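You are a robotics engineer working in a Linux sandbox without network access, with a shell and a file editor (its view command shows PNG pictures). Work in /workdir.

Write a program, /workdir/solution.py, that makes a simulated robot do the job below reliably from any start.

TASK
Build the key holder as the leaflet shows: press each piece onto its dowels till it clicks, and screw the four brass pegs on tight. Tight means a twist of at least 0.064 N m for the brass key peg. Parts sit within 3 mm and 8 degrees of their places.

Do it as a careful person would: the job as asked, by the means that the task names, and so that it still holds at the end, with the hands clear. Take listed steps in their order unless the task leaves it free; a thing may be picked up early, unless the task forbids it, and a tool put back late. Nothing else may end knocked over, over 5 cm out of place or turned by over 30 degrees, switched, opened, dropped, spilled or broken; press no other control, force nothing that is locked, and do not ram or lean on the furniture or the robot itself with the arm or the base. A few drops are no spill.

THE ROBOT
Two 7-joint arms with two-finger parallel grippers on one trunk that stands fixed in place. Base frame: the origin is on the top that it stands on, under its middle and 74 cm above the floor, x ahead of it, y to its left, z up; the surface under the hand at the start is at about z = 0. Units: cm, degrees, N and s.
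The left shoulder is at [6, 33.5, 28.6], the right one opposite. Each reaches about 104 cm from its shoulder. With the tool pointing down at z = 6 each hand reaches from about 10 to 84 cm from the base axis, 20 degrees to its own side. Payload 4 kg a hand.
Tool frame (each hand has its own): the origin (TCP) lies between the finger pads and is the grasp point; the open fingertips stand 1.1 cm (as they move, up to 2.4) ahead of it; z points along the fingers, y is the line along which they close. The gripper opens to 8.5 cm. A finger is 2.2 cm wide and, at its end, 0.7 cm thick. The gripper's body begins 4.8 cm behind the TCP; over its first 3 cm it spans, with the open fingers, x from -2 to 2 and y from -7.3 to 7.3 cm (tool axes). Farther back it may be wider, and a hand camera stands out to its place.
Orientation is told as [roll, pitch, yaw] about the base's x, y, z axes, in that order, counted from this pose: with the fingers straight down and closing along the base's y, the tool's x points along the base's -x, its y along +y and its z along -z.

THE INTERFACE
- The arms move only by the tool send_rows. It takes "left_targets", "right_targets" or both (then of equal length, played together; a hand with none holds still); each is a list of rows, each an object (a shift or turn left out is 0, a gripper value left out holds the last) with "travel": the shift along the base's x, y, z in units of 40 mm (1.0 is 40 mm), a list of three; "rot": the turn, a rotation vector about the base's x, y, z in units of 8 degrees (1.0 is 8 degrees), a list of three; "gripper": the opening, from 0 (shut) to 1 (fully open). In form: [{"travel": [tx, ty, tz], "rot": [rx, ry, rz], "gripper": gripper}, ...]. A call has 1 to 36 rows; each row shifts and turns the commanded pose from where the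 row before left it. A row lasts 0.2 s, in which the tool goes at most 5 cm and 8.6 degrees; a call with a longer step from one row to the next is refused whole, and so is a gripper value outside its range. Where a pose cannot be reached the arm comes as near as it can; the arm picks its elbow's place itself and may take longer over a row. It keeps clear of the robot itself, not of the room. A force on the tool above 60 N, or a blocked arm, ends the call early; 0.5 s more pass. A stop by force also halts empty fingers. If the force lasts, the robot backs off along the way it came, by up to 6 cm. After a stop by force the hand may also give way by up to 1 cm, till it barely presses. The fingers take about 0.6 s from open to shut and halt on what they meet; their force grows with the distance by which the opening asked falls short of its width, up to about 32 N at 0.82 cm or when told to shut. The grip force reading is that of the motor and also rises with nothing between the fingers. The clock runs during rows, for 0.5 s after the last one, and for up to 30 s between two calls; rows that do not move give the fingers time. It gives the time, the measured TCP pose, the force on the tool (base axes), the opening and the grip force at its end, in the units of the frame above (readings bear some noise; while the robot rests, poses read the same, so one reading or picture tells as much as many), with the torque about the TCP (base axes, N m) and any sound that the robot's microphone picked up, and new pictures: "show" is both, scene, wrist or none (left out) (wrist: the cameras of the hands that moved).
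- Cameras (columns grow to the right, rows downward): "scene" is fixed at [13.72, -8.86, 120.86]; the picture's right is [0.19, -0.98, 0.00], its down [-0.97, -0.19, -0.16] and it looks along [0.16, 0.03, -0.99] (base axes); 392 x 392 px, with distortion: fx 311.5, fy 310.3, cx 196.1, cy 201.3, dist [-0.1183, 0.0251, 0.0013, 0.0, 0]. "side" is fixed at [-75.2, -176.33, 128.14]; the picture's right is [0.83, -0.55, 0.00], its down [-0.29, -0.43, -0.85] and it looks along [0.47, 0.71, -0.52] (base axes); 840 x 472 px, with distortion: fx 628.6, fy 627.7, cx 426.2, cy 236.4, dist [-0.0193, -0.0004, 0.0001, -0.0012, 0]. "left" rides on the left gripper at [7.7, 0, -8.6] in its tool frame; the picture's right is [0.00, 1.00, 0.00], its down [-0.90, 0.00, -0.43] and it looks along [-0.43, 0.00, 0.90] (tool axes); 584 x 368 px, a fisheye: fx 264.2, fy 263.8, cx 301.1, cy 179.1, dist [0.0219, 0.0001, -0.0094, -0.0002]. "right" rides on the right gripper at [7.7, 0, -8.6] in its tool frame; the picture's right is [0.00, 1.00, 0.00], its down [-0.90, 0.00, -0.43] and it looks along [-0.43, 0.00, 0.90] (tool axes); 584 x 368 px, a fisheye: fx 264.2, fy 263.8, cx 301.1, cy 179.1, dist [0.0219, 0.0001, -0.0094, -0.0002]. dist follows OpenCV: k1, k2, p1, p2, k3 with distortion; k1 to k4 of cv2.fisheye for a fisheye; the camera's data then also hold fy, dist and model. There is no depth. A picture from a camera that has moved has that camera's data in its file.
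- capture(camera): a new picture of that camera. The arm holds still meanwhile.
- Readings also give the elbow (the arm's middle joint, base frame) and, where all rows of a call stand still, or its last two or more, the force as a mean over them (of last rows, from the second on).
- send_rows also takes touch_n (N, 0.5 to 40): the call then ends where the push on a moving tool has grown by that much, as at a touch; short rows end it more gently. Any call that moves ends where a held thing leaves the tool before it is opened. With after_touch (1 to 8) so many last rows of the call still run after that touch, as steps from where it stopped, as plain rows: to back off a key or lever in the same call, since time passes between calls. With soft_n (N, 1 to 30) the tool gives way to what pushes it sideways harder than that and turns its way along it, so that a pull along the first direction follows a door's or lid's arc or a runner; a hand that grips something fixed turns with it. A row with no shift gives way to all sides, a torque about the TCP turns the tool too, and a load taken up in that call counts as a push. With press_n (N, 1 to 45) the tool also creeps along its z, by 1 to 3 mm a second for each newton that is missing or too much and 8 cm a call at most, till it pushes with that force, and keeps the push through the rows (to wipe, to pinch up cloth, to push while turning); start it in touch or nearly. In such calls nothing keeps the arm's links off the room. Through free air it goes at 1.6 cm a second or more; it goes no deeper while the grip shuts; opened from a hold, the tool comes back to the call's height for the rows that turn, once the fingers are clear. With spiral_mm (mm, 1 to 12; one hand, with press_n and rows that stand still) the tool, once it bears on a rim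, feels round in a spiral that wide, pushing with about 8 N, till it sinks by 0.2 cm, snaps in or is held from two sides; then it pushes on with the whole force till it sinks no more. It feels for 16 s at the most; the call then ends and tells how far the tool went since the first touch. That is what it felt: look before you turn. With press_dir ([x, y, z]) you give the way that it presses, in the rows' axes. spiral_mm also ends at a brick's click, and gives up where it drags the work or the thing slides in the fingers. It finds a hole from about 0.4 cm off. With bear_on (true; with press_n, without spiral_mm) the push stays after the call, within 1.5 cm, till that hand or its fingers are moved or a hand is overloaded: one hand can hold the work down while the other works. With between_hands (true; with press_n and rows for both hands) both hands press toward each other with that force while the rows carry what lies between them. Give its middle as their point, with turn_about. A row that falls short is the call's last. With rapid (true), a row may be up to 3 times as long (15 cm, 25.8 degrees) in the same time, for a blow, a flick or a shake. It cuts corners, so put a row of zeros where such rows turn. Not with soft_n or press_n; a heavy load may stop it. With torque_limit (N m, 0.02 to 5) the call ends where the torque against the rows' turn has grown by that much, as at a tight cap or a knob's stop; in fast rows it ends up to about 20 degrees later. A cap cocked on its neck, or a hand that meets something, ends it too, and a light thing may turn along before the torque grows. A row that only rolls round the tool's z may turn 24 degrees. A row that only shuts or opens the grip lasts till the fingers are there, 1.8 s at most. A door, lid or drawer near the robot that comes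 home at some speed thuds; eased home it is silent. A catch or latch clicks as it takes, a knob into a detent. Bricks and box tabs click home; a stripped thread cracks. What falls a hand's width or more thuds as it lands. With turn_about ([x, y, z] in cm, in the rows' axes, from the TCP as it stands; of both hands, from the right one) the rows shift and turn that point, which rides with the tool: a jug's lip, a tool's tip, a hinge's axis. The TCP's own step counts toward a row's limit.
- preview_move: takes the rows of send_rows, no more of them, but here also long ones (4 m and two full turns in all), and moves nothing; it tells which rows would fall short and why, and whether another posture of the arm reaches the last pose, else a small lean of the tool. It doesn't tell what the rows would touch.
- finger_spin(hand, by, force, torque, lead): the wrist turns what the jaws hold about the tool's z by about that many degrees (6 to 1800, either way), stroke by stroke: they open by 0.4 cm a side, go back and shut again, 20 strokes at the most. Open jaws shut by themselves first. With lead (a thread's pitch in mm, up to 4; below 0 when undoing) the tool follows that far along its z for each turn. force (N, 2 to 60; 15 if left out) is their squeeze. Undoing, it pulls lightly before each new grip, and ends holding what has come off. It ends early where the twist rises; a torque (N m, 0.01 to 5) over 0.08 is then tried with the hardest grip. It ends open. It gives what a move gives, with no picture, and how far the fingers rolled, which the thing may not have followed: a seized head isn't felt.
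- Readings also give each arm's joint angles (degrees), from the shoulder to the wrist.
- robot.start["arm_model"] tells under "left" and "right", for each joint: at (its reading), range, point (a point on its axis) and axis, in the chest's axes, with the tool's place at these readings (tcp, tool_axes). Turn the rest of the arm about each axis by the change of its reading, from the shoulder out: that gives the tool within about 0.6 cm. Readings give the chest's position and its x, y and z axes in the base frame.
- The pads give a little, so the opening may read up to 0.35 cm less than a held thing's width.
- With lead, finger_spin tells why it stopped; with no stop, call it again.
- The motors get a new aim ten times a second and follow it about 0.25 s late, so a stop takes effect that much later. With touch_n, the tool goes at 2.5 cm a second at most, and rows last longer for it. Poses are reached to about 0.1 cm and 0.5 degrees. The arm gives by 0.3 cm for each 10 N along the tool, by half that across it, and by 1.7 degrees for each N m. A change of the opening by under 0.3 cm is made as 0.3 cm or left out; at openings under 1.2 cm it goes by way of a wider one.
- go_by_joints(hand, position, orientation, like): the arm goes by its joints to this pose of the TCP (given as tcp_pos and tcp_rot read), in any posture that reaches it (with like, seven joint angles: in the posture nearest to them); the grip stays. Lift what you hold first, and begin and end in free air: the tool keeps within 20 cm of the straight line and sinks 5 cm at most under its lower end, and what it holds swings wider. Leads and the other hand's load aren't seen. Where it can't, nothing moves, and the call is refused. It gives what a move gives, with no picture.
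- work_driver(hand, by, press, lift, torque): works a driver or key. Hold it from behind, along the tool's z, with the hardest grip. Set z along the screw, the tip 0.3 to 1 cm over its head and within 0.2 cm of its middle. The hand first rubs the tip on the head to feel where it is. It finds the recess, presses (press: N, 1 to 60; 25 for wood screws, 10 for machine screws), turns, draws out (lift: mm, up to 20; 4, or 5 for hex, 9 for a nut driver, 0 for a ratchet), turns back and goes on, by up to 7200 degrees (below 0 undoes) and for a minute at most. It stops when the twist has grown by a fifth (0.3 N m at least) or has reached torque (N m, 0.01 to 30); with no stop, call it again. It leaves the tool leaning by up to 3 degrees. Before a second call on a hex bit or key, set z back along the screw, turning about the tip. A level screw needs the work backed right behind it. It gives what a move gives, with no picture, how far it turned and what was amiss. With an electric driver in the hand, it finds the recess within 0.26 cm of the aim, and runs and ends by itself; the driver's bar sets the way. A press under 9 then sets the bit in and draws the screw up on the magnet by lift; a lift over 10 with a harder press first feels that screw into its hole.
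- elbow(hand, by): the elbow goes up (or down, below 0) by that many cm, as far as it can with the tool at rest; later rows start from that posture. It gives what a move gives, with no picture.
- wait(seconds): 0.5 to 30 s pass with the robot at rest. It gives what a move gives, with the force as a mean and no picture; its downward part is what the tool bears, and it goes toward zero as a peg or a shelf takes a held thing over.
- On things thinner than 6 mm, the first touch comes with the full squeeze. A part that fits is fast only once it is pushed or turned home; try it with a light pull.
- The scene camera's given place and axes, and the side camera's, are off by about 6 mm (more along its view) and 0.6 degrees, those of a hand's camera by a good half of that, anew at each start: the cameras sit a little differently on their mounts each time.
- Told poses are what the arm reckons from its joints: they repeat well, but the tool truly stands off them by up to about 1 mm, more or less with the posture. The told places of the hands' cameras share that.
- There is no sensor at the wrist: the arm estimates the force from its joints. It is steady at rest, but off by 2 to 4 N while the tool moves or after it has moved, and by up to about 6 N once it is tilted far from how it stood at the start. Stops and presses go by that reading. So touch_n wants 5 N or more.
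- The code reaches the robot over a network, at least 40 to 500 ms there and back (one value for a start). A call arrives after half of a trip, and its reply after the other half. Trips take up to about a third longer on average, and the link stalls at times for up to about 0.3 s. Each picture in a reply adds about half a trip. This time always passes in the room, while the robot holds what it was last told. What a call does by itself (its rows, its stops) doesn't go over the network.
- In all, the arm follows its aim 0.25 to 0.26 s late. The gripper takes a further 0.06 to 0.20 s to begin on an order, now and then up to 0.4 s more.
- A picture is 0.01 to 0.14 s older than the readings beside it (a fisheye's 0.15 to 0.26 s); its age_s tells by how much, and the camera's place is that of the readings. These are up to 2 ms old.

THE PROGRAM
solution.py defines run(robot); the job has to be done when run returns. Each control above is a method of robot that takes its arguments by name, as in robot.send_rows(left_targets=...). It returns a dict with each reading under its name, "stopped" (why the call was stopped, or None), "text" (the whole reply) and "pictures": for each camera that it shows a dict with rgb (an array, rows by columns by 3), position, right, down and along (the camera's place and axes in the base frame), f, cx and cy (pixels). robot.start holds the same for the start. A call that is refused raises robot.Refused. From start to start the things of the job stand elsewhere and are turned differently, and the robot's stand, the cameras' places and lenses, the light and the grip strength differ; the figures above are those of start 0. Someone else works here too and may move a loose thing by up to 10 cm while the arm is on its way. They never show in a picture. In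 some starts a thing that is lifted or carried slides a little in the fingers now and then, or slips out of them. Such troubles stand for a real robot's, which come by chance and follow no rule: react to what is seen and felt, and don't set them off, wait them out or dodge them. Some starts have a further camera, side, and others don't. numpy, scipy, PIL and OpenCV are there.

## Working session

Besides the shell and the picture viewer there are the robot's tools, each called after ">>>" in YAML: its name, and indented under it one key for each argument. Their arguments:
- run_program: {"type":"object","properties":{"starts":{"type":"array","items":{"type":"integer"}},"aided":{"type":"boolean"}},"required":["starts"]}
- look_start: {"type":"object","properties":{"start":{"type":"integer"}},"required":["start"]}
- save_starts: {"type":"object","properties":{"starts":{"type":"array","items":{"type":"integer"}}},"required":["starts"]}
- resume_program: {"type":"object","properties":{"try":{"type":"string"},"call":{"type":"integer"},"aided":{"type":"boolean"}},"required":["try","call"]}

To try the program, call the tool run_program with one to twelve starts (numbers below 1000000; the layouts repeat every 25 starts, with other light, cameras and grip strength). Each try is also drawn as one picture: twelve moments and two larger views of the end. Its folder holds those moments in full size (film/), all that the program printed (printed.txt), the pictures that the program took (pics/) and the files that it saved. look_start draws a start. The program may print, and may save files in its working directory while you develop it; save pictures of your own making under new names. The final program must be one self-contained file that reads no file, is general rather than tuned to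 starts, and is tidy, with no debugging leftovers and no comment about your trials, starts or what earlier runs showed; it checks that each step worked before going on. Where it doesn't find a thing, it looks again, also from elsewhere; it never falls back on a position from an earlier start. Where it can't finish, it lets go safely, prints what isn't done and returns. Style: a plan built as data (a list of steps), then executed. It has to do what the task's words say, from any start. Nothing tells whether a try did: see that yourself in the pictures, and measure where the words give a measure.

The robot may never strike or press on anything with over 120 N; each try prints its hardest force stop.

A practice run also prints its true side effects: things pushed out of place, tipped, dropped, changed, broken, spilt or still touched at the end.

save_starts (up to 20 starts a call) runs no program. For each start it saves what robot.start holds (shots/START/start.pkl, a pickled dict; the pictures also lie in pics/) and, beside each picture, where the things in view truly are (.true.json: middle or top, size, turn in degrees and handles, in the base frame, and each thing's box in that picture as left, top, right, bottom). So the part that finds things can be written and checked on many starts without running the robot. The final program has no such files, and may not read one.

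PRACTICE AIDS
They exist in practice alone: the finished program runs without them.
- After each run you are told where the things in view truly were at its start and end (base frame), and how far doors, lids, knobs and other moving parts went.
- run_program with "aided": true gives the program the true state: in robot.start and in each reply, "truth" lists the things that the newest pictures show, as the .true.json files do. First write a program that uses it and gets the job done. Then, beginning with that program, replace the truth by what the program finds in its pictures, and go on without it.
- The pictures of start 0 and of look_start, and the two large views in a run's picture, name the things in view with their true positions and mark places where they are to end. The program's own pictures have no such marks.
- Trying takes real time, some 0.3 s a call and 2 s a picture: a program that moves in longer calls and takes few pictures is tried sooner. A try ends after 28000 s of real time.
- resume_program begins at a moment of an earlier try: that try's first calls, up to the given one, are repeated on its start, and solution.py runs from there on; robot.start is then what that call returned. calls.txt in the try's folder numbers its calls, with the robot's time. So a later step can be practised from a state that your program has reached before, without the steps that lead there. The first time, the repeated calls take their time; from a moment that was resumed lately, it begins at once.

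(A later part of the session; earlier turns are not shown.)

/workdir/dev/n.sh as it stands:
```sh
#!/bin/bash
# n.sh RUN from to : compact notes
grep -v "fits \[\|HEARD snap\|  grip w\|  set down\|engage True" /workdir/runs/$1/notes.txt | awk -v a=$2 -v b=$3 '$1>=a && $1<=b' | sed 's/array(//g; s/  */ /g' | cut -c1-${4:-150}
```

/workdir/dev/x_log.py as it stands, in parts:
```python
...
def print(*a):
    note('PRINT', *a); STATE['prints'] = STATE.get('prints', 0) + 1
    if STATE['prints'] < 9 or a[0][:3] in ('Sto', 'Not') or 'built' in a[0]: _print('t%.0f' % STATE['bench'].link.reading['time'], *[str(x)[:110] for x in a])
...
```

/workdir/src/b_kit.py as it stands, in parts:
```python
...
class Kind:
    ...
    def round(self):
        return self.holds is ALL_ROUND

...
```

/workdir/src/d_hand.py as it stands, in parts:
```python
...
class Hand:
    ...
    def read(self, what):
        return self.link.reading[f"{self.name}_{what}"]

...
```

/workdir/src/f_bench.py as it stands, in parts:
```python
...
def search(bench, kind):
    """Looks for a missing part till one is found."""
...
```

```bash
cd /workdir && cat src/b_kit.py src/ee_parts.py
```

```text
# ---------------------------------------------------------------------------------------------
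# The kit, as the leaflet shows it. Board frame: x to the right, y toward the roof.
# ---------------------------------------------------------------------------------------------

@dataclass(eq=False)
class Kind:
    name: str
    solid: Solid
    tint: tuple                     # its mean colour, as in View.tints
    period: float                   # it looks the same after a turn of so many degrees
    holes: list
    holds: list                     # where it is gripped: x, y, and the turn of the fingers' line from y
    lying: np.ndarray = None        # its pose on the table when it lies on its side
    bare: tuple = None              # the colour of its sides and underside, where that differs

    @property
    def height(self):
        return self.solid.size[2]

    @property
    def round(self):
        return self.holds is ALL_ROUND

    @cached_property
    def surface(self):
        return filled(self.solid.corners, 0.6)

    @property
    def rests(self):
        """The poses in which it is laid out on the table, each with its period."""
        standing = (shift(z=self.height / 2), self.period)
        return [standing] if self.lying is None else [standing, (self.lying, self.period or 360)]


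def pair(x, y):
    return [(-x, -y), (x, y)]


def bar(name, length, height, tint, hole, offsets):
    holds = [(x, 0, 0) for x in sorted({0, *offsets, *(-x for x in offsets)})]
    return Kind(name, slab(rectangle(length, 1.4), height), tint, 180, pair(hole, 0), holds, shift(z=0.7) @ turn(x=90))


ALL_ROUND = [(0, 0, angle) for angle in range(0, 180, 15)]
PANES = [rectangle(1.35, 1.35, *middle) for middle in rectangle(1.72, 1.72)]
MESH_PITCH = 0.55
OVEN = [rectangle(2.65, 1.75, 0, -0.65), rectangle(5.7, 0.5, 0, 1.5)]

WINDOW = Kind("window", slab(rectangle(4.2, 4.2), 1.6, PANES), (-0.3, -0.2, 0.23), 90, pair(1.1, 0), [(0, 0, 0), (0, 0, 90)],
              bare=(-0.5, -0.5, 0.4))
DOOR = Kind("door", slab(rectangle(4.2, 8.4), 1.6), (-0.7, -0.4, -0.26), 180, pair(0, 2.6), [(0, 0, 90)])
SIEVE = Kind("sieve", slab(circle(1.9, corners=36), 1.6), (0.1, 0.09, 0.07), 90, [(0, 0)], ALL_ROUND, bare=(-0.1, 0.18, 0.22))
PESTLE = Kind("pestle", slab(mirrored((0.5, -2.9), (0.8, -2.5), (0.8, -1.2), (0.5, -0.5), (0.5, 0.5), (0.8, 1.2), (0.8, 2.5), (0.5, 2.9)), 1.8),
              (-0.85, 0.19, 0.09), 180, pair(0, 1.8), [(0, 0, 90)])
POT = Kind("pot", slab(mirrored((1.1, -1.3), (1.8, -0.6), (1.9, 0.2), (1.4, 1.3)), 2.0),
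           (-1.1, 0.07, 0.03), 360, pair(0.8, 0), [(0, 0, 0)])
MORTAR = Kind("mortar", slab(mirrored((1.7, -2.2), (1.7, -1.5), (1.0, -0.7), (1.83, 0.6), (1.9, 2.2)), 2.2),
              (-0.35, 0.03, 0.0), 360, pair(0, 1.5), [(0, 1.2, 90)])
STOVE = Kind("stove", slab(rectangle(6.0, 3.8), 2.2, OVEN), (-0.75, 0.76, 0.1), 360, pair(1.8, 0), [(0, 0, 90)])
JAR = Kind("water jar", slab(mirrored((0.85, -1.9), (1.5, -0.8), (1.5, 0.4), (0.7, 1.2), (0.9, 1.9)), 2.0),
           (-0.4, 0.58, 0.3), 360, pair(0, 0.7), [(0, -0.2, 90)])
CHEESE = Kind("cheese", slab(circle(1.3), 1.8), (-0.15, 0.16, 0.74), 0, [(0, 0)], ALL_ROUND)
ROOF = bar("roof", 26.6, 4.0, (-0.95, 0.09, 0.06), 10, [4.3])
LEDGE = bar("ledge", 24.0, 3.2, (-0.68, 0.4, 0.27), 9, [3.15, 4.1])
SHELF = bar("shelf", 8.8, 2.6, (-0.7, 0.4, 0.28), 2.8, [2.2])
BARS = (ROOF, LEDGE, SHELF)
LONG = (ROOF, LEDGE)
PEG = Kind("brass peg", Solid(circle(1), [(0.88, -1.7), (0.88, -0.63), (0.55, -0.5), (0.55, 0.31), (1, 0.6), (1, 1.45), (0.78, 1.7)]),
           (-0.5, 0.25, 0.61), 0, [(0, 0)], ALL_ROUND, shift(z=0.95) @ turn(y=-88))


@dataclass(eq=False)
class Step:
    page: int
    kind: Kind
    place: tuple                    # x, y and turn on the board

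    @property
    def seat(self):
        x, y, angle = self.place
        return shift(x, y, BOARD_TOP + self.kind.height / 2) @ turn(z=angle)

    @property
    def pins(self):
        pin = STUD if self.kind is PEG else DOWEL
        return [(pin, self.seat @ shift(x, y, -self.kind.height / 2)) for x, y in self.kind.holes]


PLAN = [
    Step(2, WINDOW, (8.4, 13.6, 0)),
    Step(2, DOOR, (8.4, 5.0, 0)),
    Step(2, PEG, (-9, -4.2, 0)),
    Step(2, PEG, (-3, -4.2, 0)),
    Step(2, PEG, (3, -4.2, 0)),
    Step(2, PEG, (9, -4.2, 0)),
    Step(3, SIEVE, (1.4, 13.8, 0)),
    Step(3, PESTLE, (0.2, 8.2, 0)),
    Step(3, POT, (-7.8, 6.0, 0)),
    Step(3, MORTAR, (0.2, 3.0, 0)),
    Step(3, STOVE, (-7.8, 2.7, 0)),
    Step(4, ROOF, (0, 16.8, 13.5)),
    Step(4, LEDGE, (0, 0, 0)),
    Step(4, SHELF, (-7.2, 9.2, 0)),
    Step(4, JAR, (-4.8, 11.9, 0)),
    Step(4, CHEESE, (-9.8, 11.3, 0)),
]


# ---------------------------------------------------------------------------------------------
# Finding the parts
# ---------------------------------------------------------------------------------------------

SURE = 0.45
WIDE = (3.5, 2.5, 2.0, 1.5, 1.0, 0.8)
FAINT = (MORTAR, SIEVE)             # their colour is nearly the table's


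@dataclass(eq=False)
class Part:
    kind: Kind
    pose: np.ndarray
    score: float = 1.0
    step: Step = None               # where it has been fitted
    fallen: bool = False            # whether it may be any way up

    @property
    def corners(self):
        return apply(self.pose, self.kind.solid.corners)

    @property
    def place(self):
        """Its pose without its tilt."""
        return shift(*self.pose[:3, 3]) @ turn(z=heading(self.pose[:3, 0]))

    @property
    def upright(self):
        return self.settled.pose[2, 2] > 0.9

    @property
    def settled(self):
        """The part as it would rest on the table, on the side that is most nearly down."""
        axis = np.abs(self.pose[2, :3]).argmax()
        pose = levelled(self.pose, np.eye(3)[axis] * np.sign(self.pose[2, axis]))
        return Part(self.kind, shift(z=-apply(pose, self.kind.solid.corners)[:, 2].min()) @ pose)

    @property
    def askew(self):
        """Whether it lies on something or leans against it."""
        miss = difference(self.pose, self.settled.pose)
        return abs(miss[2]) > 0.4 or np.linalg.norm(miss[3:]) > 5

    def overlaps(self, other):
        return any(b.kind.solid.contains(apply(inverse(b.pose) @ a.pose, 0.7 * a.kind.solid.skin)).any()
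                   for a, b in ((self, other), (other, self)))


def surest(parts):
    return max(parts, key=lambda part: part.score)


def colour_of(kind, slack=1.0, fallen=False):
    tints = np.array([kind.tint, fallen and kind.bare or kind.tint])
    spread = 0.07 + 0.25 * math.hypot(*kind.tint[1:])
    return tints.mean(axis=0), slack * (1.3 if fallen else 1) * np.array([0.65, spread, spread]) + np.ptp(tints, axis=0) / 2


def grown(mask, pixels):
    return cv2.dilate(mask.astype(np.uint8), cv2.getStructuringElement(cv2.MORPH_ELLIPSE, (2 * pixels + 1,) * 2)) > 0


def stands_out(tints):
    return (np.linalg.norm(tints[..., 1:], axis=-1) > 0.11) | (tints[..., 0] < -0.7)


def rate(view, kind, fit, mask, fallen=False):
    """The part that a match shows, and how sure that is: by its edges, by its colour, and by the bare table round it."""
    inside, colour = view.silhouette(kind.solid, fit.pose), colour_of(kind, fallen=fallen)
    margin = math.ceil(0.4 * view.scale(fit.pose[:3, 3]))
    around = view.tints[grown(inside, 2 * margin + 1) & ~grown(inside, margin + 1) & mask]
    inside = view.tints[inside & view.free]
    runs_on = (stands_out(around) * likeness(around, colour)).sum() / (len(around) + 30)
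    whole = min(1.0, fit.seen / (0.7 if kind in LONG else 0.8))
    score = fit.support * whole * likeness(inside.mean(axis=0), colour) * (1 - runs_on) if len(inside) else 0.0
    return Part(kind, fit.pose, score, fallen=fallen)


def polished(view, kind, pose, slack):
    """The match of a part near this pose. The ends of a long bar count for little in that, so they are sought as well."""
    bodies = [(kind.solid, np.eye(4))]
    fit = refine(view, bodies, pose, slack, windows=WIDE)
    return refine(view, bodies, lengthwise(view, kind.solid, fit.pose), slack, windows=WIDE) if kind in LONG else fit


def fit_part(view, kind, place, reach, mask, least=0.12):
    """The best match of a loose part within reach of a place, in any way that it can rest.

    A bar is taken to lie about along the place's x.
    """
    scale = view.scale(place[:3, 3])
    step = min(12, 320 / (kind.solid.size.max() * scale))
    guesses = []
    for rest, period in kind.rests:
        for angle in step * np.arange(-4, 5) if kind in BARS else np.arange(0, period or 1, step):
            pose = shift(z=-place[2, 3]) @ place @ turn(z=angle) @ rest
            pixels, score = best_shift(view, [(kind.solid, pose)], math.ceil(reach * scale))
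            guesses.append((score, shifted_in_picture(view, pose, pixels)))
    guesses.sort(key=lambda guess: -guess[0])
    fits = [polished(view, kind, pose, (0.4, 0.4, 0, 0, 0, 6)) for score, pose in guesses[:8] if score > max(least, 0.7 * guesses[0][0])]
    return surest([Part(kind, place, 0.0), *(rate(view, kind, fit, mask) for fit in fits)])


def attitudes(kind, yaw):
    """Turns that bring a part into any attitude, in groups of like tilt. The longest bars stay about level and near this yaw."""
    if kind in LONG:
        return [[turn(z=yaw + by) @ turn(y=pitch) @ turn(x=roll) for by, pitch in grid(range(-39, 40, 3), range(-12, 13, 4))]
                for roll in range(0, 180, 30)]
    period = 0 if kind.round else kind.period
    return [[turn(z=yaw + by) @ turn(y=tilt) @ turn(z=roll)
             for roll in np.arange(0, period or 1, {0: 360, 90: 22.5}.get(tilt % 180, 45))
             for by in range(0, 360 if tilt % 180 else period or 1, 12)] for tilt in (0, 15, 32, 60, 90, 120, 148, 165, 180)]


def landed(view, kind, pose, ground, slack):
    """The pose moved along the line of sight, by about the slack, so that the part touches the table or a hull of the ground."""
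    points, ray = apply(pose, kind.surface), view.eye - pose[:3, 3]
    ground = [hull for hull, gap in zip(ground, gaps(points, ground, 4.0)) if gap < 4]

    def misfit(step):
        gap = min(clearance(points + step, ground), points[:, 2].min() + step[2])
        return (gap / 0.15) ** 2 + (step[2] / slack) ** 2

    return shift(*min(np.linspace(-2, 3, 31)[:, None] * slack * ray / ray[2], key=misfit)) @ pose


def fit_fallen(view, kind, place, reach, mask, ground):
    """The best match of a part within reach of a place, where it may be any way up and lie on the ground's hulls."""
    bodies, scale = [(kind.solid, np.eye(4))], 5.0
    middle, pixels = np.r_[place[:2, 3], min(place[2, 3], 2.5)], math.ceil(reach * scale)
    small = view.from_above(middle, scale, reach + kind.solid.size.max() / 2 + 3)
    coloured = view.free * likeness(cv2.GaussianBlur(view.tints, (0, 0), 0.4 * view.scale(middle)), colour_of(kind, 1.25, True))
    weights = cv2.getRectSubPix(sample(0.2 + coloured.astype(np.float32), small.source), (2 * pixels + 1,) * 2, small.project(middle))
    leaders, others, parts = [], [], []
    for group in attitudes(kind, heading(place[:3, 0])):
        guesses = []
        for attitude in group:
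            moved, score = best_shift(small, [(kind.solid, shift(*middle) @ attitude)], pixels, weights)
            guesses.append((score, shift(*middle + (*moved * (1, -1) / scale, 0)) @ attitude))
        guesses.sort(key=lambda guess: -guess[0])
        leaders, others = leaders + guesses[:2], others + guesses[2:]
    for _, pose in leaders + sorted(others, key=lambda guess: -guess[0])[:12]:
        pose = refine(small, bodies, landed(view, kind, pose, ground, 1.5), (0.6, 0.6, 0.8, 12, 12, 8), windows=(2.0, 1.5, 1.5, 1.0)).pose
        parts.append(rate(view, kind, polished(view, kind, pose, (0.3, 0.3, 0.6, 6, 6, 4)), mask, True))
    free = surest(parts)
    fits = [refine(view, bodies, landed(view, kind, pose, ground, 0.6), (0.2, 0.2, 0, 0, 0, 4), windows=WIDE)
            for pose in (free.pose, shift(z=free.pose[2, 3] - free.settled.pose[2, 3]) @ free.settled.pose)]
    tilted, level = (rate(view, kind, fit, mask, True) for fit in fits)
    return replace(level if level.score > free.score - 0.07 else tilted if tilted.score > free.score - 0.15 else free, score=free.score)


def detect(view, kind, mask):
    """The loose parts of this kind that the picture may show within the mask."""
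    smooth = cv2.GaussianBlur(view.tints, (0, 0), 1.5)
    coloured = mask & view.free & (likeness(smooth, colour_of(kind, 1.25)) > 0.5)
    if kind in FAINT:
        rough = cv2.cornerMinEigenVal(np.ascontiguousarray(smooth[..., 0]), 21) > 1e-3
        plain = ~grown(np.linalg.norm(smooth[..., 1:], axis=2) > 0.2, 10)
        cells = np.round(view.on_level(view.pixels[coloured & rough & plain], 1.5)[:, :2] / 4) * 4
        parts = [fit_part(view, kind, shift(*cell), 2.5, mask, 0.22) for cell, count in zip(*np.unique(cells, axis=0, return_counts=True))
                 if count > 1.2 * view.scale(np.r_[cell, 0]) ** 2]
        return [part for part in parts if part.score > SURE + 0.1]
    found = []
    coloured &= stands_out(smooth)
    for _ in range(3 if kind is PEG else 1):
        new = [part for patch in patches(coloured) for part in [fit_patch(view, kind, patch, mask)] if part and part.score > SURE]
        found += new
        for part in new:
            coloured &= ~grown(view.silhouette(kind.solid, part.pose), 3)
    return found


def choose(sightings, known=()):
    """The surest sightings that together with the known parts make up no more than the kit."""
    chosen = list(known)
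    for part in sorted(sightings, key=lambda part: -part.score - 0.008 * part.kind.solid.size.max()):
        wanted = sum(step.kind is part.kind for step in PLAN) - sum(other.kind is part.kind for other in chosen)
        if wanted > 0 and not any(part.overlaps(other) for other in chosen):
            chosen.append(part)
    return chosen


def patches(mask):
    mask = cv2.morphologyEx(mask.astype(np.uint8), cv2.MORPH_OPEN, np.ones((3, 3)))
    count, labels, stats, _ = cv2.connectedComponentsWithStats(cv2.morphologyEx(mask, cv2.MORPH_CLOSE, np.ones((7, 7))))
    return [np.argwhere(labels == label)[:, ::-1].astype(float) for label in range(1, count) if stats[label, 4] > 25]


def fit_patch(view, kind, pixels, mask):
    """The best match of a part with a patch of its colour."""
    points = view.on_level(pixels, min(kind.height, 3) * 0.7)[:, :2]
    (x, y), sides, angle = cv2.minAreaRect(points.astype(np.float32))
    size = kind.solid.size.max()
    area = len(pixels) / view.scale(np.array([x, y, 0])) ** 2
    if not 0.45 * size < max(sides) < 1.6 * size + 6 or area < 0.2 * size * kind.solid.size.min():
        return None
    place = shift(x, y) @ turn(z=angle if sides[0] > sides[1] else angle + 90)
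    return fit_part(view, kind, place, np.clip(1.2 + abs(max(sides) - size) / 2, 0, 4), mask)


def refit(view, part, axes):
    """The best match of a held part that may have slid or tipped between the fingers."""
    fits = []
    for tilt in (0, -6, 6, -14, 14):
        pose = nudged(part.pose, np.array([0, 0, 0, 0, tilt, 0]), axes)
        pixels, _ = best_shift(view, [(part.kind.solid, pose)], math.ceil(view.scale(pose[:3, 3])))
        fits.append(refine(view, [(part.kind.solid, np.eye(4))], shifted_in_picture(view, pose, pixels), (0.5, 0.2, 0.5, 1, 6, 2), axes,
                           windows=(4, 3, 2.5, 2, 1.5, 1, 0.8)))
    return max(fits, key=lambda fit: fit.support * fit.seen)
```

```bash
cd /workdir && cat src/g_plan.py; grep -n "engage\|comes_off\|lower h\|press \|HEARD" runs/018_start6/notes.txt | head -60 | cut -c1-200
```

```text
# ---------------------------------------------------------------------------------------------
# Choosing a grip, and where to take a part with it
# ---------------------------------------------------------------------------------------------

SLACK = 0.6                         # by how much the fingers open to let go among neighbours
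LEANS = (0, 12, -12, 22, -22, 32, -32, 42, 52)


@dataclass(eq=False)
class Move:
    """One hand takes a part as it rests, and brings it to the target."""
    hand: Hand
    grip: np.ndarray                # the tool's pose in the part's frame
    width: float
    opening: float
    cost: float
    aim: str = None                 # "fit", "set down" or "hand over"
    target: np.ndarray = None
    swing: int = 0                  # how far the hand can turn clockwise at the target


def pinch(part, centre, yaw, lean, low):
    """The tool's pose and opening for a grip round this point, with the fingertips at the height low.

    A lean above zero tips the hand away from its camera.
    """
    frame = shift(*centre) @ turn(z=yaw)
    outline = apply(inverse(frame) @ part.pose, part.kind.solid.edges[:, :3])
    across = outline[(np.abs(outline[:, 0]) < 1.15) & (outline[:, 2] > low - centre[2]), 1]
    width = np.ptp(across)
    sine, cosine, rise = abs(math.sin(math.radians(lean))), math.cos(math.radians(lean)), max(0.3, centre[2] - low)
    wide = min(rise * cosine / max(sine, 1e-6), (2.2 - rise * sine) / cosine)
    side = -1 if lean < 0 else 1
    corner = shift(side * (wide - rise * sine / cosine) / 2, (across.min() + across.max()) / 2, low - centre[2])
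    return frame @ corner @ DOWN @ turn(y=lean) @ shift(1.1 * side, 0, -fingertip(width)), width


def holds(part, spare):
    """The middle, the yaw and the drawback of each way to hold a part; spare ones don't serve to fit it."""
    kind, pose, size = part.kind, part.pose, part.kind.solid.size
    flat = abs(pose[2, 2]) > 0.5
    if kind is PEG and not flat:
        return [(apply(pose, (0, 0, 0.85)), heading(pose[:3, 2]), 0)]
    ways = [(apply(pose, (x, y, 0)), heading(pose[:3, 0]) + angle, 0.3 * abs(x)) for x, y, angle in kind.holds if flat]
    if spare and not (flat and kind.round):
        for along, across in permutations(np.argsort(np.abs(pose[2, :3]))[:2]):
            reach = min(3.1, size[along] / 2 - 1.1)
            ways += [(pose[:3, 3] + offset * pose[:3, along], heading(pose[:3, along]), 1.2 * flat + 0.2 * abs(offset))
                     for offset in ((0, -reach, reach) if reach > 1.5 else (0,)) if size[across] < 7]
    return ways


def grips(part, leans, lows=None, spare=True):
    """Ways to grip a part: the tool's pose in its frame, the width and the drawback."""
    rest = part.settled if part.askew else part
    if lows is None:
        lows = max(0.25, rest.pose[2, 3] - 0.9) + np.array((0, 0.3, 0.6) if part.askew else (0,))
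    for (centre, yaw, drawback), flip, lean, low in product(holds(rest, spare), (0, 180), leans, lows):
        pose, width = pinch(rest, centre, yaw + flip, lean, low)
        bite = rest.corners[:, 2].max() - low
        unseen = max(0, apply(inverse(pose), rest.corners)[:, 0].max() - CAMERA[0] - 1.5)
        yield inverse(rest.pose) @ pose, width, drawback + unseen + 3 * max(0, 1.2 - bite) + 0.3 * abs(bite - 1.5)


def tipped(part, grip):
    """The part as it rests after a quarter turn about the line of the fingers."""
    pose = part.settled.pose
    return Part(part.kind, turn(*90 * (pose @ grip)[:3, 1]) @ pose).settled


def tipping_grips(part):
    """Grips that tip a part toward upright, with the fingers clear of the table before and after."""
    for grip, width, drawback in grips(part, (-20, -26, -32)):
        after = tipped(part, grip).pose
        if after[2, 2] > part.settled.pose[2, 2] + 0.7 and after[2, 3] < 2.5:
            lowest = apply(after @ grip, (-1.1, 0, fingertip(width)))[2], apply(after @ grip, (1.1, 0, fingertip(width)))[2]
            yield inverse(after) @ shift(z=max(0, 0.3 - min(lowest))) @ after @ grip, width, drawback


def taking_over(kind, grip):
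    """The other hand's grip on a long part, toward its other end and a quarter turn farther round, and its width."""
    along, across, toward = np.round(grip[:3, :3].T)
    outward, inward = -along * np.sign(along @ grip[:3, 3]), across * (-1 if across[2] > 0 else 1)
    depth, width = np.abs([inward, toward]) @ kind.solid.size
    other = shift(*2.3 * outward + (min(2.0, depth - 0.3) - depth / 2 - fingertip(width)) * inward)
    other[:3, :3] = np.c_[outward, np.cross(inward, outward), inward]
    return other, width


class Planner:
    """Finds the next move for a part on the way to its place."""

    def __init__(self, bench, part, step):
        self.bench, self.part, self.step = bench, part, step
        self.hulls = {hand: bench.obstacles(hand, part, parked=True) + bench.pins for hand in bench.hands}
        self.known = {}

    def cost(self, hand, pose, opening, room, extra=()):
        """How awkward and how tight it is to come down to a pose; infinite without this much room."""
        key = (hand, opening, room, len(extra), np.round(pose, 2).tobytes())
            cost = self.bench.strain(hand, pose)
            if cost < math.inf:
                cost = max(cost, self.bench.strain(hand, shift(z=CRUISE) @ pose) - 1)
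                points = apply(pose, hand_shape(opening))
                gap = clearance(points, self.hulls[hand])
                free = gap >= room and points[:, 2].min() > 0.15 and clearance(points, extra) > 0.1
                free = free and all(clearance(points + (0, 0, z), self.hulls[hand]) >= room for z in (3, CRUISE))
                cost += 3 * sum(other is hand and alike(pose, shunned) for other, shunned in self.bench.shunned)
                cost = cost + max(0, 2 - gap / (2 * room)) if free else math.inf
            self.known[key] = cost

    def picks(self, part, ways):
        """The ways to take a part with these grips, the best first. A hand that is there already is preferred."""
        moves, itself = [], [Hull(part.corners)]
        for (grip, width, drawback), hand in product(ways, self.bench.hands):
            pose = part.pose @ grip
            cost, margin = min((self.cost(hand, pose, width + margin, 0.3, itself) + 2.2 - margin, margin) for margin in (2.2, 1.1))
            if cost < math.inf:
                moves.append(Move(hand, grip, width, width + margin, cost + drawback - 2 * (part is self.part and alike(pose, hand.pose))))
        return sorted(moves, key=lambda move: move.cost)

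    def fittings(self, part):
        """Moves that take a standing part straight to its place.

        The hand needs room to swing there: to screw a peg on, or to try the window the other way round.
        """
        kind, pitch = part.kind, part.kind.period or 15
        lows = [1.9] if kind is PEG else np.arange(max(0.35, kind.height - 2.25), kind.height - 0.6, 0.3)
        seats = [self.bench.board @ self.step.seat @ turn(z=-angle) for angle in range(0, 360, pitch)]
        moves = []
        for move in self.picks(part, grips(part, [0], lows, spare=False)):
            costs = [self.cost(move.hand, seat @ move.grip, move.width + SLACK + 0.4 * (kind is PEG), 0.12) for seat in seats]
            for swing, drawback in {WINDOW: [(90, 0)], PEG: [(120, 0), (60, 2), (30, 4)]}.get(kind, [(0, 0)]):
                worst = np.max([np.roll(costs, -count) for count in range(swing // pitch + 1)], axis=0)
                if worst.min() < math.inf:
                    moves.append(replace(move, aim="fit", cost=move.cost + worst.min() + drawback, target=seats[worst.argmin()], swing=swing))
        return sorted(moves, key=lambda move: move.cost)

    @cached_property
    def spots(self):
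        """Free places on the table from which the part can be fitted, each with its drawback."""
        bench, seat = self.bench, self.bench.board @ self.step.seat
        cells = apply(bench.board, raised(grid(*(np.arange(low + 10, high - 9, 3.0) for low, high in zip(*bench.table))), 0.6))
        fitters = [hand for hand in bench.hands if 25.5 < hand.polar(seat)[1] < 71]
        spots = []
        for cell in cells:
            stretch = min(abs(math.dist(cell[:2], hand.shoulder[:2]) - 44) for hand in fitters or bench.hands)
            gap = clearance(cell[None], self.hulls[bench.hands[0]], 9.0)
            if stretch < 20 and gap > 3.5:
                cramped = 0.15 * max(0, stretch - 8) + 0.4 * (9 - gap) + 0.25 * max(0, 16 - cell[0])
                spots.append((0.03 * math.dist(cell, self.part.pose[:3, 3]) + cramped, cell[:2]))
        spread = []
        for cost, spot in sorted(spots, key=lambda entry: entry[0]):
            if all(math.dist(spot, other) > 7 for _, other in spread):
                spread.append((cost, spot))
        return spread[:24]

    def settings(self, move, rest):
        """Ways to set the gripped part down so that it rests like this one, the best first."""
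        level = shift(*-rest.pose[:2, 3]) @ rest.pose
        options = [(drawback, shift(*spot) @ turn(z=yaw) @ level) for drawback, spot in self.spots for yaw in range(0, 360, 30)]
        rated = [(drawback + self.bench.strain(move.hand, target @ move.grip), drawback, target) for drawback, target in options]
        for strain, drawback, target in sorted(rated, key=lambda entry: entry[0]):
            if strain < math.inf and clearance(apply(target, rest.kind.solid.edges[:, :3]), self.hulls[move.hand], 3.0) > 2.2:
                cost = self.cost(move.hand, target @ move.grip, move.width + 1.6, 0.5)
                if cost < math.inf:
                    yield replace(move, aim="set down", cost=move.cost + drawback + cost, target=target)

    def showings(self, giver, grip):
        """The poses in which a long part can be held out to the other hand, the best first."""
        kind, taker = self.part.kind, self.bench.other(giver)
        other, width = taking_over(kind, grip)
        slant = levelled(np.eye(4), -unit(grip[:3, 2] + other[:3, 2]))
        poses = [shift(x, y, 10.5) @ turn(z=yaw) @ slant for x, y, yaw in grid(range(20, 51, 6), range(-20, 21, 10), range(0, 360, 20))]
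        rated = [(self.bench.strain(giver, pose @ grip) + self.bench.strain(taker, pose @ other), pose) for pose in poses]
        for strain, pose in sorted(rated, key=lambda entry: entry[0]):
            if strain < math.inf and clearance(apply(pose, kind.solid.edges[:, :3]), self.hulls[giver]) >= 2:
                stances = [(hand, pose @ hold @ shift(z=z)) for hand, hold in ((giver, grip), (taker, other)) for z in (0, -5)]
                if all(self.bench.strain(hand, stance) < math.inf and
                       clearance(apply(stance, hand_shape(width + 3)), self.hulls[hand]) >= 2 for hand, stance in stances):
                    yield pose

    def raisings(self, part):
        """Moves that bring a part a quarter turn nearer to upright; long ones go from hand to hand for that."""
        if part.kind.solid.size.max() > 8 and part.settled.pose[2, 3] < 3:
            for move in self.picks(part, grips(part, [0])):
                if move.grip[:3, 3] @ move.grip[:3, 0] > 3 and all(
                        next(self.showings(move.hand, turn(y=angle) @ move.grip), None) is not None for angle in (0, 180)):
                    yield replace(move, aim="hand over")
        else:
            for move in self.picks(part, tipping_grips(part)):
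                settings = islice(self.settings(move, tipped(part, move.grip)), 12)
                yield from islice((each for each in settings if next(self.advances(Part(part.kind, each.target)), None)), 2)

    def advances(self, part):
        return self.raisings(part) if not part.upright else iter(() if part.askew else self.fittings(part))

    def moves(self):
        """The possible next moves, the best first: on toward the place, or else to where that is easier."""
        part = self.part
        direct = list(islice(self.advances(part), 4))
        bearable = 5.5 if part.upright else 13
        yield from (move for move in direct if move.cost < bearable)
        awkward = [(move.cost, move) for move in direct if move.cost >= bearable]
        rest = part.settled if part.askew else part
        shifts = [shifting for move in self.picks(part, grips(part, LEANS))[:5] for shifting in islice(self.settings(move, rest), 8)]
        for shifting in sorted(shifts, key=lambda move: move.cost):
            following = next(self.advances(Part(part.kind, shifting.target)), None)
            if following and following.cost + 2 < min((move.cost for move in direct), default=math.inf):
                if following.cost < bearable:
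                    yield shifting
                else:
                    awkward.append((following.cost + 2 + shifting.cost / 4, shifting))
        yield from (move for _, move in sorted(awkward, key=lambda entry: entry[0]))
9: 181 c90 p22   lower h0.71 F [0.7, -0.5, -0.4]
10: 184 c91 p22 HEARD snap
11: 184 c91 p22   press {'press_n': 14, 'spiral_mm': 2.5} went [-0.05  0.04  0.76] -0.00 F [0.5, -1.9, 0.6] : SANK
12: 184 c91 p22   engage True
19: 216 c115 p25   lower h0.60 F [0.0, 0.1, 0.1]
20: 218 c116 p25 HEARD snap
21: 218 c116 p25   press {'press_n': 14, 'spiral_mm': 2.5} went [-0.03  0.03  0.63] 0.00 F [1.7, -0.9, -0.1] : SANK
22: 218 c116 p25   engage True
47: 369 c191 p33   lower h0.88 F [-0.8, -1.0, 0.4]
48: 374 c192 p33   press {'press_n': 8, 'spiral_mm': 2.5} went [ 0.24 -0.07  0.6 ] 0.10 F [-0.1, 0.0, 0.2] ): SANK
49: 374 c192 p33   engage True
66: 607 c264 p39   lower h0.26 F [1.5, -0.1, 0.8]
67: 608 c265 p39   press {'press_n': 8} went [0.01 0.01 0.01] -0.00 F [1.1, -1.7, 7.3] 
68: 608 c265 p39   engage True
80: 780 c315 p43   lower h0.25 F [0.9, -1.3, 0.0]
81: 782 c316 p43   press {'press_n': 8} went [0. 0. 0.] 0.00 F [0.3, -2.7, 7.2] 
82: 782 c316 p43   engage True
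95: 958 c371 p48   lower h0.20 F [0.0, -1.0, 0.0]
96: 959 c372 p48   press {'press_n': 8} went [0.01 0.01 0.01] 0.00 F [-1.1, -3.8, 8.4] 
97: 959 c372 p48   engage True
105:1101 c412 p51   lower h0.56 F [0.0, -0.2, 0.8]
106:1105 c413 p51 HEARD snap
107:1105 c413 p51   press {'press_n': 14, 'spiral_mm': 2.5} went [-0.12  0.01  0.73] 0.10 F [-0.5, 0.5, 1.6] ): SANK
108:1105 c413 p51   engage True
117:1142 c442 p55   lower h0.73 F [1.7, 0.1, 0.0]
118:1149 c443 p55 HEARD snap
119:1149 c443 p55   press {'press_n': 14, 'spiral_mm': 2.5} went [-0.16  0.01  0.82] 1.80 F [3.3, 0.0, 1.5] : SANK
120:1149 c443 p55   engage True
127:1179 c467 p58   lower h0.54 F [0.6, -1.0, -0.9]
128:1181 c468 p58 HEARD snap
129:1181 c468 p58   press {'press_n': 14} went [0.08 0.01 0.63] 0.00 F [-2.3, 2.3, 14.8] 
130:1181 c468 p58   engage True
141:1242 c507 p62   lower h0.01 F [1.8, 0.8, 0.8]
142:1243 c508 p62 HEARD snap
143:1243 c508 p62   press {'press_n': 14} went [-0.02  0.    0.15] -0.00 F [0.1, 1.5, 14.9] 
144:1243 c508 p62   engage True
155:1306 c547 p66   lower h0.66 F [2.0, 0.4, 0.4]
156:1308 c548 p66 HEARD snap
157:1308 c548 p66   press {'press_n': 14, 'spiral_mm': 2.5} went [-0.03  0.01  0.75] 0.20 F [0.7, -0.4, 2.5] : SANK
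158:1308 c548 p66   engage True
165:1347 c574 p69   lower h-0.01 F [-0.8, 0.2, 3.8]
166:1348 c575 p69 HEARD snap
167:1348 c575 p69   press {'press_n': 14} went [-0.    0.01  0.11] -0.00 F [-1.2, -1.7, 11.9] 
168:1348 c575 p69   engage True
175:1386 c603 p72   lower h0.64 F [2.0, -0.1, -0.8]
176:1390 c604 p72 HEARD snap
177:1390 c604 p72   press {'press_n': 14, 'spiral_mm': 2.5} went [0.1  0.03 0.72] -0.10 F [1.0, -0.3, 0.1] : SANK
178:1390 c604 p72   engage True
190:1481 c662 p77   lower h0.53 F [0.7, -1.9, 0.6]
191:1483 c663 p77   press {'press_n': 14} went [-0.01 -0.01  0.02] -0.00 F [-0.8, -7.4, 14.9] 
192:1485 c665 p78 HEARD snap
193:1485 c666 p79   comes_off True
194:1486 c667 p79   engage False
197:1496 c673 p80 HEARD pop
```

```bash
cd /workdir && cat src/bb_gripper.py | head -5; grep -n "DOWEL_HEIGHT =\|BOARD_TOP =\|^STUD\|^DOWEL" src/*.py; cat > dev/t70.py <<'E'
import re,glob
import numpy as np
peg=[];pieces=[]
for f in sorted(glob.glob('/workdir/runs/01[2-8]_*/notes.txt')):
    L=open(f).read().split('\n'); h=None
    for l in L:
        m=re.search(r'lower h(-?[\d.]+)',l)
        if m: h0=h=float(m.group(1)); kind=None; click=False; continue
        if h is None: continue
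        if 'HEARD snap' in l: click=True
        m=re.search(r"press \{'press_n': (\d+)(.*?)\} went \[ *(\S+) +(\S+) +(\S+?) *\]",l)
        if m: kind=int(m.group(1)); h-=float(m.group(5))
        if 'engage' in l:
            (peg if kind==8 else pieces).append((round(h0,2),round(h,2),click,l.split()[-1],f.split('/')[3],l.split()[0])); h=None
print('peg',sorted(p[1] for p in peg))
print([p for p in peg if p[1]>0.38 or p[3]!='True'])
print('pieces click',np.percentile([p[1] for p in pieces if p[2]],[0,1,10,50,90,99,100]),len(pieces))
for p in pieces:
    if not p[2] or p[1]>0.15: print(p)
E
python3 dev/t70.py
```

```text
# ---------------------------------------------------------------------------------------------
# The gripper's shape, in the tool frame
# ---------------------------------------------------------------------------------------------
src/a_geom.py:179:BOARD_TOP = 1.2
src/a_geom.py:180:DOWEL_HEIGHT = 0.8
src/a_geom.py:182:DOWEL = Solid(circle(1, corners=12), [(0.3, 0), (0.3, 0.7), (0.22, DOWEL_HEIGHT)], spacing=0.3)
src/a_geom.py:183:STUD = Solid(circle(1, corners=12), [(0.27, 0), (0.27, 0.8)], spacing=0.3)
peg [-0.01, 0.1, 0.12, 0.14, 0.14, 0.15, 0.15, 0.16, 0.16, 0.17, 0.18, 0.18, 0.18, 0.19, 0.2, 0.2, 0.2, 0.21, 0.21, 0.22, 0.22, 0.22, 0.22, 0.23, 0.24, 0.24, 0.25, 0.25, 0.25, 0.25, 0.25, 0.26, 0.26, 0.26, 0.27, 0.27, 0.28, 0.28, 0.28, 0.28, 0.28, 0.28, 0.28, 0.28, 0.28, 0.29, 0.29, 0.29, 0.3, 0.31, 0.31, 0.31, 0.31, 0.32, 0.34, 0.73, 0.8]
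[(0.25, 0.14, False, 'False', '015_start1', '552'), (0.24, 0.15, False, 'False', '015_start1', '978'), (0.91, 0.8, False, 'False', '015_start1', '1019'), (0.31, 0.18, False, 'False', '015_start4', '496'), (0.89, 0.73, False, 'True', '018_start9', '900')]
pieces click [-0.36   -0.3076 -0.179  -0.09   -0.02    0.198   0.51  ] 150
(0.61, -0.28, False, 'True', '013_start4', '1212')
(0.76, 0.57, False, 'False', '013_start4', '1433')
(0.57, 0.35, False, 'False', '013_start4', '1466')
(0.62, -0.06, False, 'True', '015_start1', '257')
(0.56, -0.2, False, 'True', '016_start4', '1222')
(1.76, 0.48, False, 'True', '017_start0', '1284')
(1.93, -0.07, False, 'True', '017_start0', '1333')
(0.54, 0.54, False, 'True', '017_start0', '1533')
(1.7, -0.15, False, 'True', '017_start2', '1346')
(0.53, 0.51, False, 'True', '017_start2', '1747')
(0.75, 0.41, False, 'True', '017_start3', '160')
(0.66, -0.32, False, 'True', '017_start3', '1458')
(0.62, -0.13, False, 'True', '017_start7', '1645')
(0.77, 0.54, False, 'False', '018_start11', '213')
(0.51, 0.49, False, 'True', '018_start11', '236')
(0.64, -0.09, False, 'True', '018_start5', '1322')
(0.73, 0.48, False, 'False', '018_start5', '1528')
(1.09, 0.26, True, 'True', '018_start5', '1810')
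(0.53, 0.51, True, 'False', '018_start6', '1486')
(0.51, 0.5, False, 'False', '018_start8', '1282')
```

```bash
cd /workdir && dev/n.sh 018_start9 880 1050 220; echo; dev/n.sh 018_start11 200 260 200; echo;  dev/n.sh 018_start8 1275 1330 200; echo; dev/n.sh 018_start5 1515 1560 200
```

```text
 880 c351 p47 lower h0.89 F [-2.4, 1.0, 1.7]
 897 c352 p47 press {'press_n': 8, 'spiral_mm': 2.5} went [ 0.18 -0.14 0.16] -0.21 F [-3.8, 9.2, 4.3] 
 900 c355 p48 comes_off False
1019 c375 p48 screwed None 1082.0 ['the twist at the wrist rose to']
1019 c376 p49 seated True 0.76/1.00 [-0.01 -0.02 -0. -0. -0. -0.38]
1019 c376 p49 search brass peg
1033 c384 p51 found 0.86 [ 28.89 -44.68 1.7 ] 0
1039 c387 p52 sight brass peg ('0.82', [-0.17, -0.08, 0. ]), '')
1039 c387 p52 take brass peg fit right at [ 28.72 -44.75 1.7 ] r26 t177 l0 w2.00 -> [21.26 -7.92 2.9 ] t119 c-0.4

 209 c96 p22 press {'press_n': 14, 'spiral_mm': 2.5} went [ 0.24 -0.3 0.23] 0.00 F [-4.3, -3.0, 9.6] 
 211 c99 p24 comes_off True
 213 c100 p24 engage False
 220 c105 p25 line_up held [-0.2 0.09 -0. 0. 0. -0.24] miss [ 0.15 -0.08 1.17 0.09 0.31 0.56]
 232 c115 p25 lower h0.51 F [-0.6, -0.8, -0.7]
 234 c116 p25 press {'press_n': 14} went [ 0.01 -0.01 0.02] 0.00 F [-3.7, -3.3, 14.8] 
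 236 c119 p26 comes_off False
 238 c120 p26 press {'press_n': 20} went [ 0.08 -0.03 0.26] 0.00 F [-3.7, -3.6, 18.5] 
 241 c122 p26 push_home
 250 c127 p26 press {'press_n': 32} went [ 0.06 -0. 0.12] -0.00 F [-6.5, -6.5, 32.2] 
 251 c129 p27 seated True 0.95/0.74 [-0. -0.01 -0. 0. -0. 0.13]
 256 c133 p28 sight door ('0.74', [-0.05, 0.03, -0. ]), '')
 256 c133 p28 take door fit left at [43. 49.35 0.8 ] r40 t181 l0 w4.20 -> [30.48 -7.37 2. ] t239 c-1.7

1277 c500 p62 lower h0.51 F [1.3, -2.5, -0.2]
1278 c501 p62 press {'press_n': 14} went [-0.01 0. 0.01] 0.10 F [-0.8, -5.6, 13.1] 
1280 c504 p64 comes_off True
1282 c505 p64 engage False
1286 c508 p65 line_up held [ 0.03 -0.03 0. 0. 0. -0.08] miss [-0.11 -0.06 1.17 -0.38 -0.31 -0.27]
1298 c518 p65 lower h0.54 F [2.0, -1.8, 1.6]
1300 c519 p65 press {'press_n': 14, 'spiral_mm': 2.5} went [-0.03 0.01 0.67] 0.00 F [1.6, -2.6, 0.9] ): SANK
1303 c522 p66 seated True 0.84/1.00 [-0.01 -0.04 -0. 0. -0. -1.43]
1309 c527 p67 sight mortar ('0.87', [-0.01, 0.16, 0. ]), '')
1309 c527 p67 take mortar fit right at [28.65 27.3 1.1 ] r65 t222 l0 w3.80 -> [28.5 -9.23 2.3 ] t225 c1.5
1323 c535 p68 line_up held [-0.01 -0.01 -0. -0. -0. -0.5 ] miss [ 0.29 -0. 2.16 -0.21 0.18 0.45]

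1524 c607 p70 press {'press_n': 14, 'spiral_mm': 2.5} went [ 0.11 -0.1 0.25] 0.40 F [0.0, 1.7, 9.6] 
1526 c610 p72 comes_off True
1528 c611 p72 engage False
1531 c614 p73 line_up held [-1.08 -0.02 -0. 0. -0. 0.04] miss [ 1.08 -0.24 2.54 0.45 0.13 0.34]
1536 c619 p74 line_up held [ 0.17 0.02 -0. 0. 0. -0.04] miss [-0.18 -0.37 2.62 -0.31 -0.34 -0.15]
1550 c629 p74 lower h-0.10 F [-0.8, 1.7, 0.6]
1552 c630 p74 press {'press_n': 14} went [-0. -0.02 0.22] 0.00 F [-2.8, 2.0, 13.7] 
1555 c633 p75 seated True 0.80/0.66 [-0.02 -0.02 -0. 0. -0. 0.28]
```

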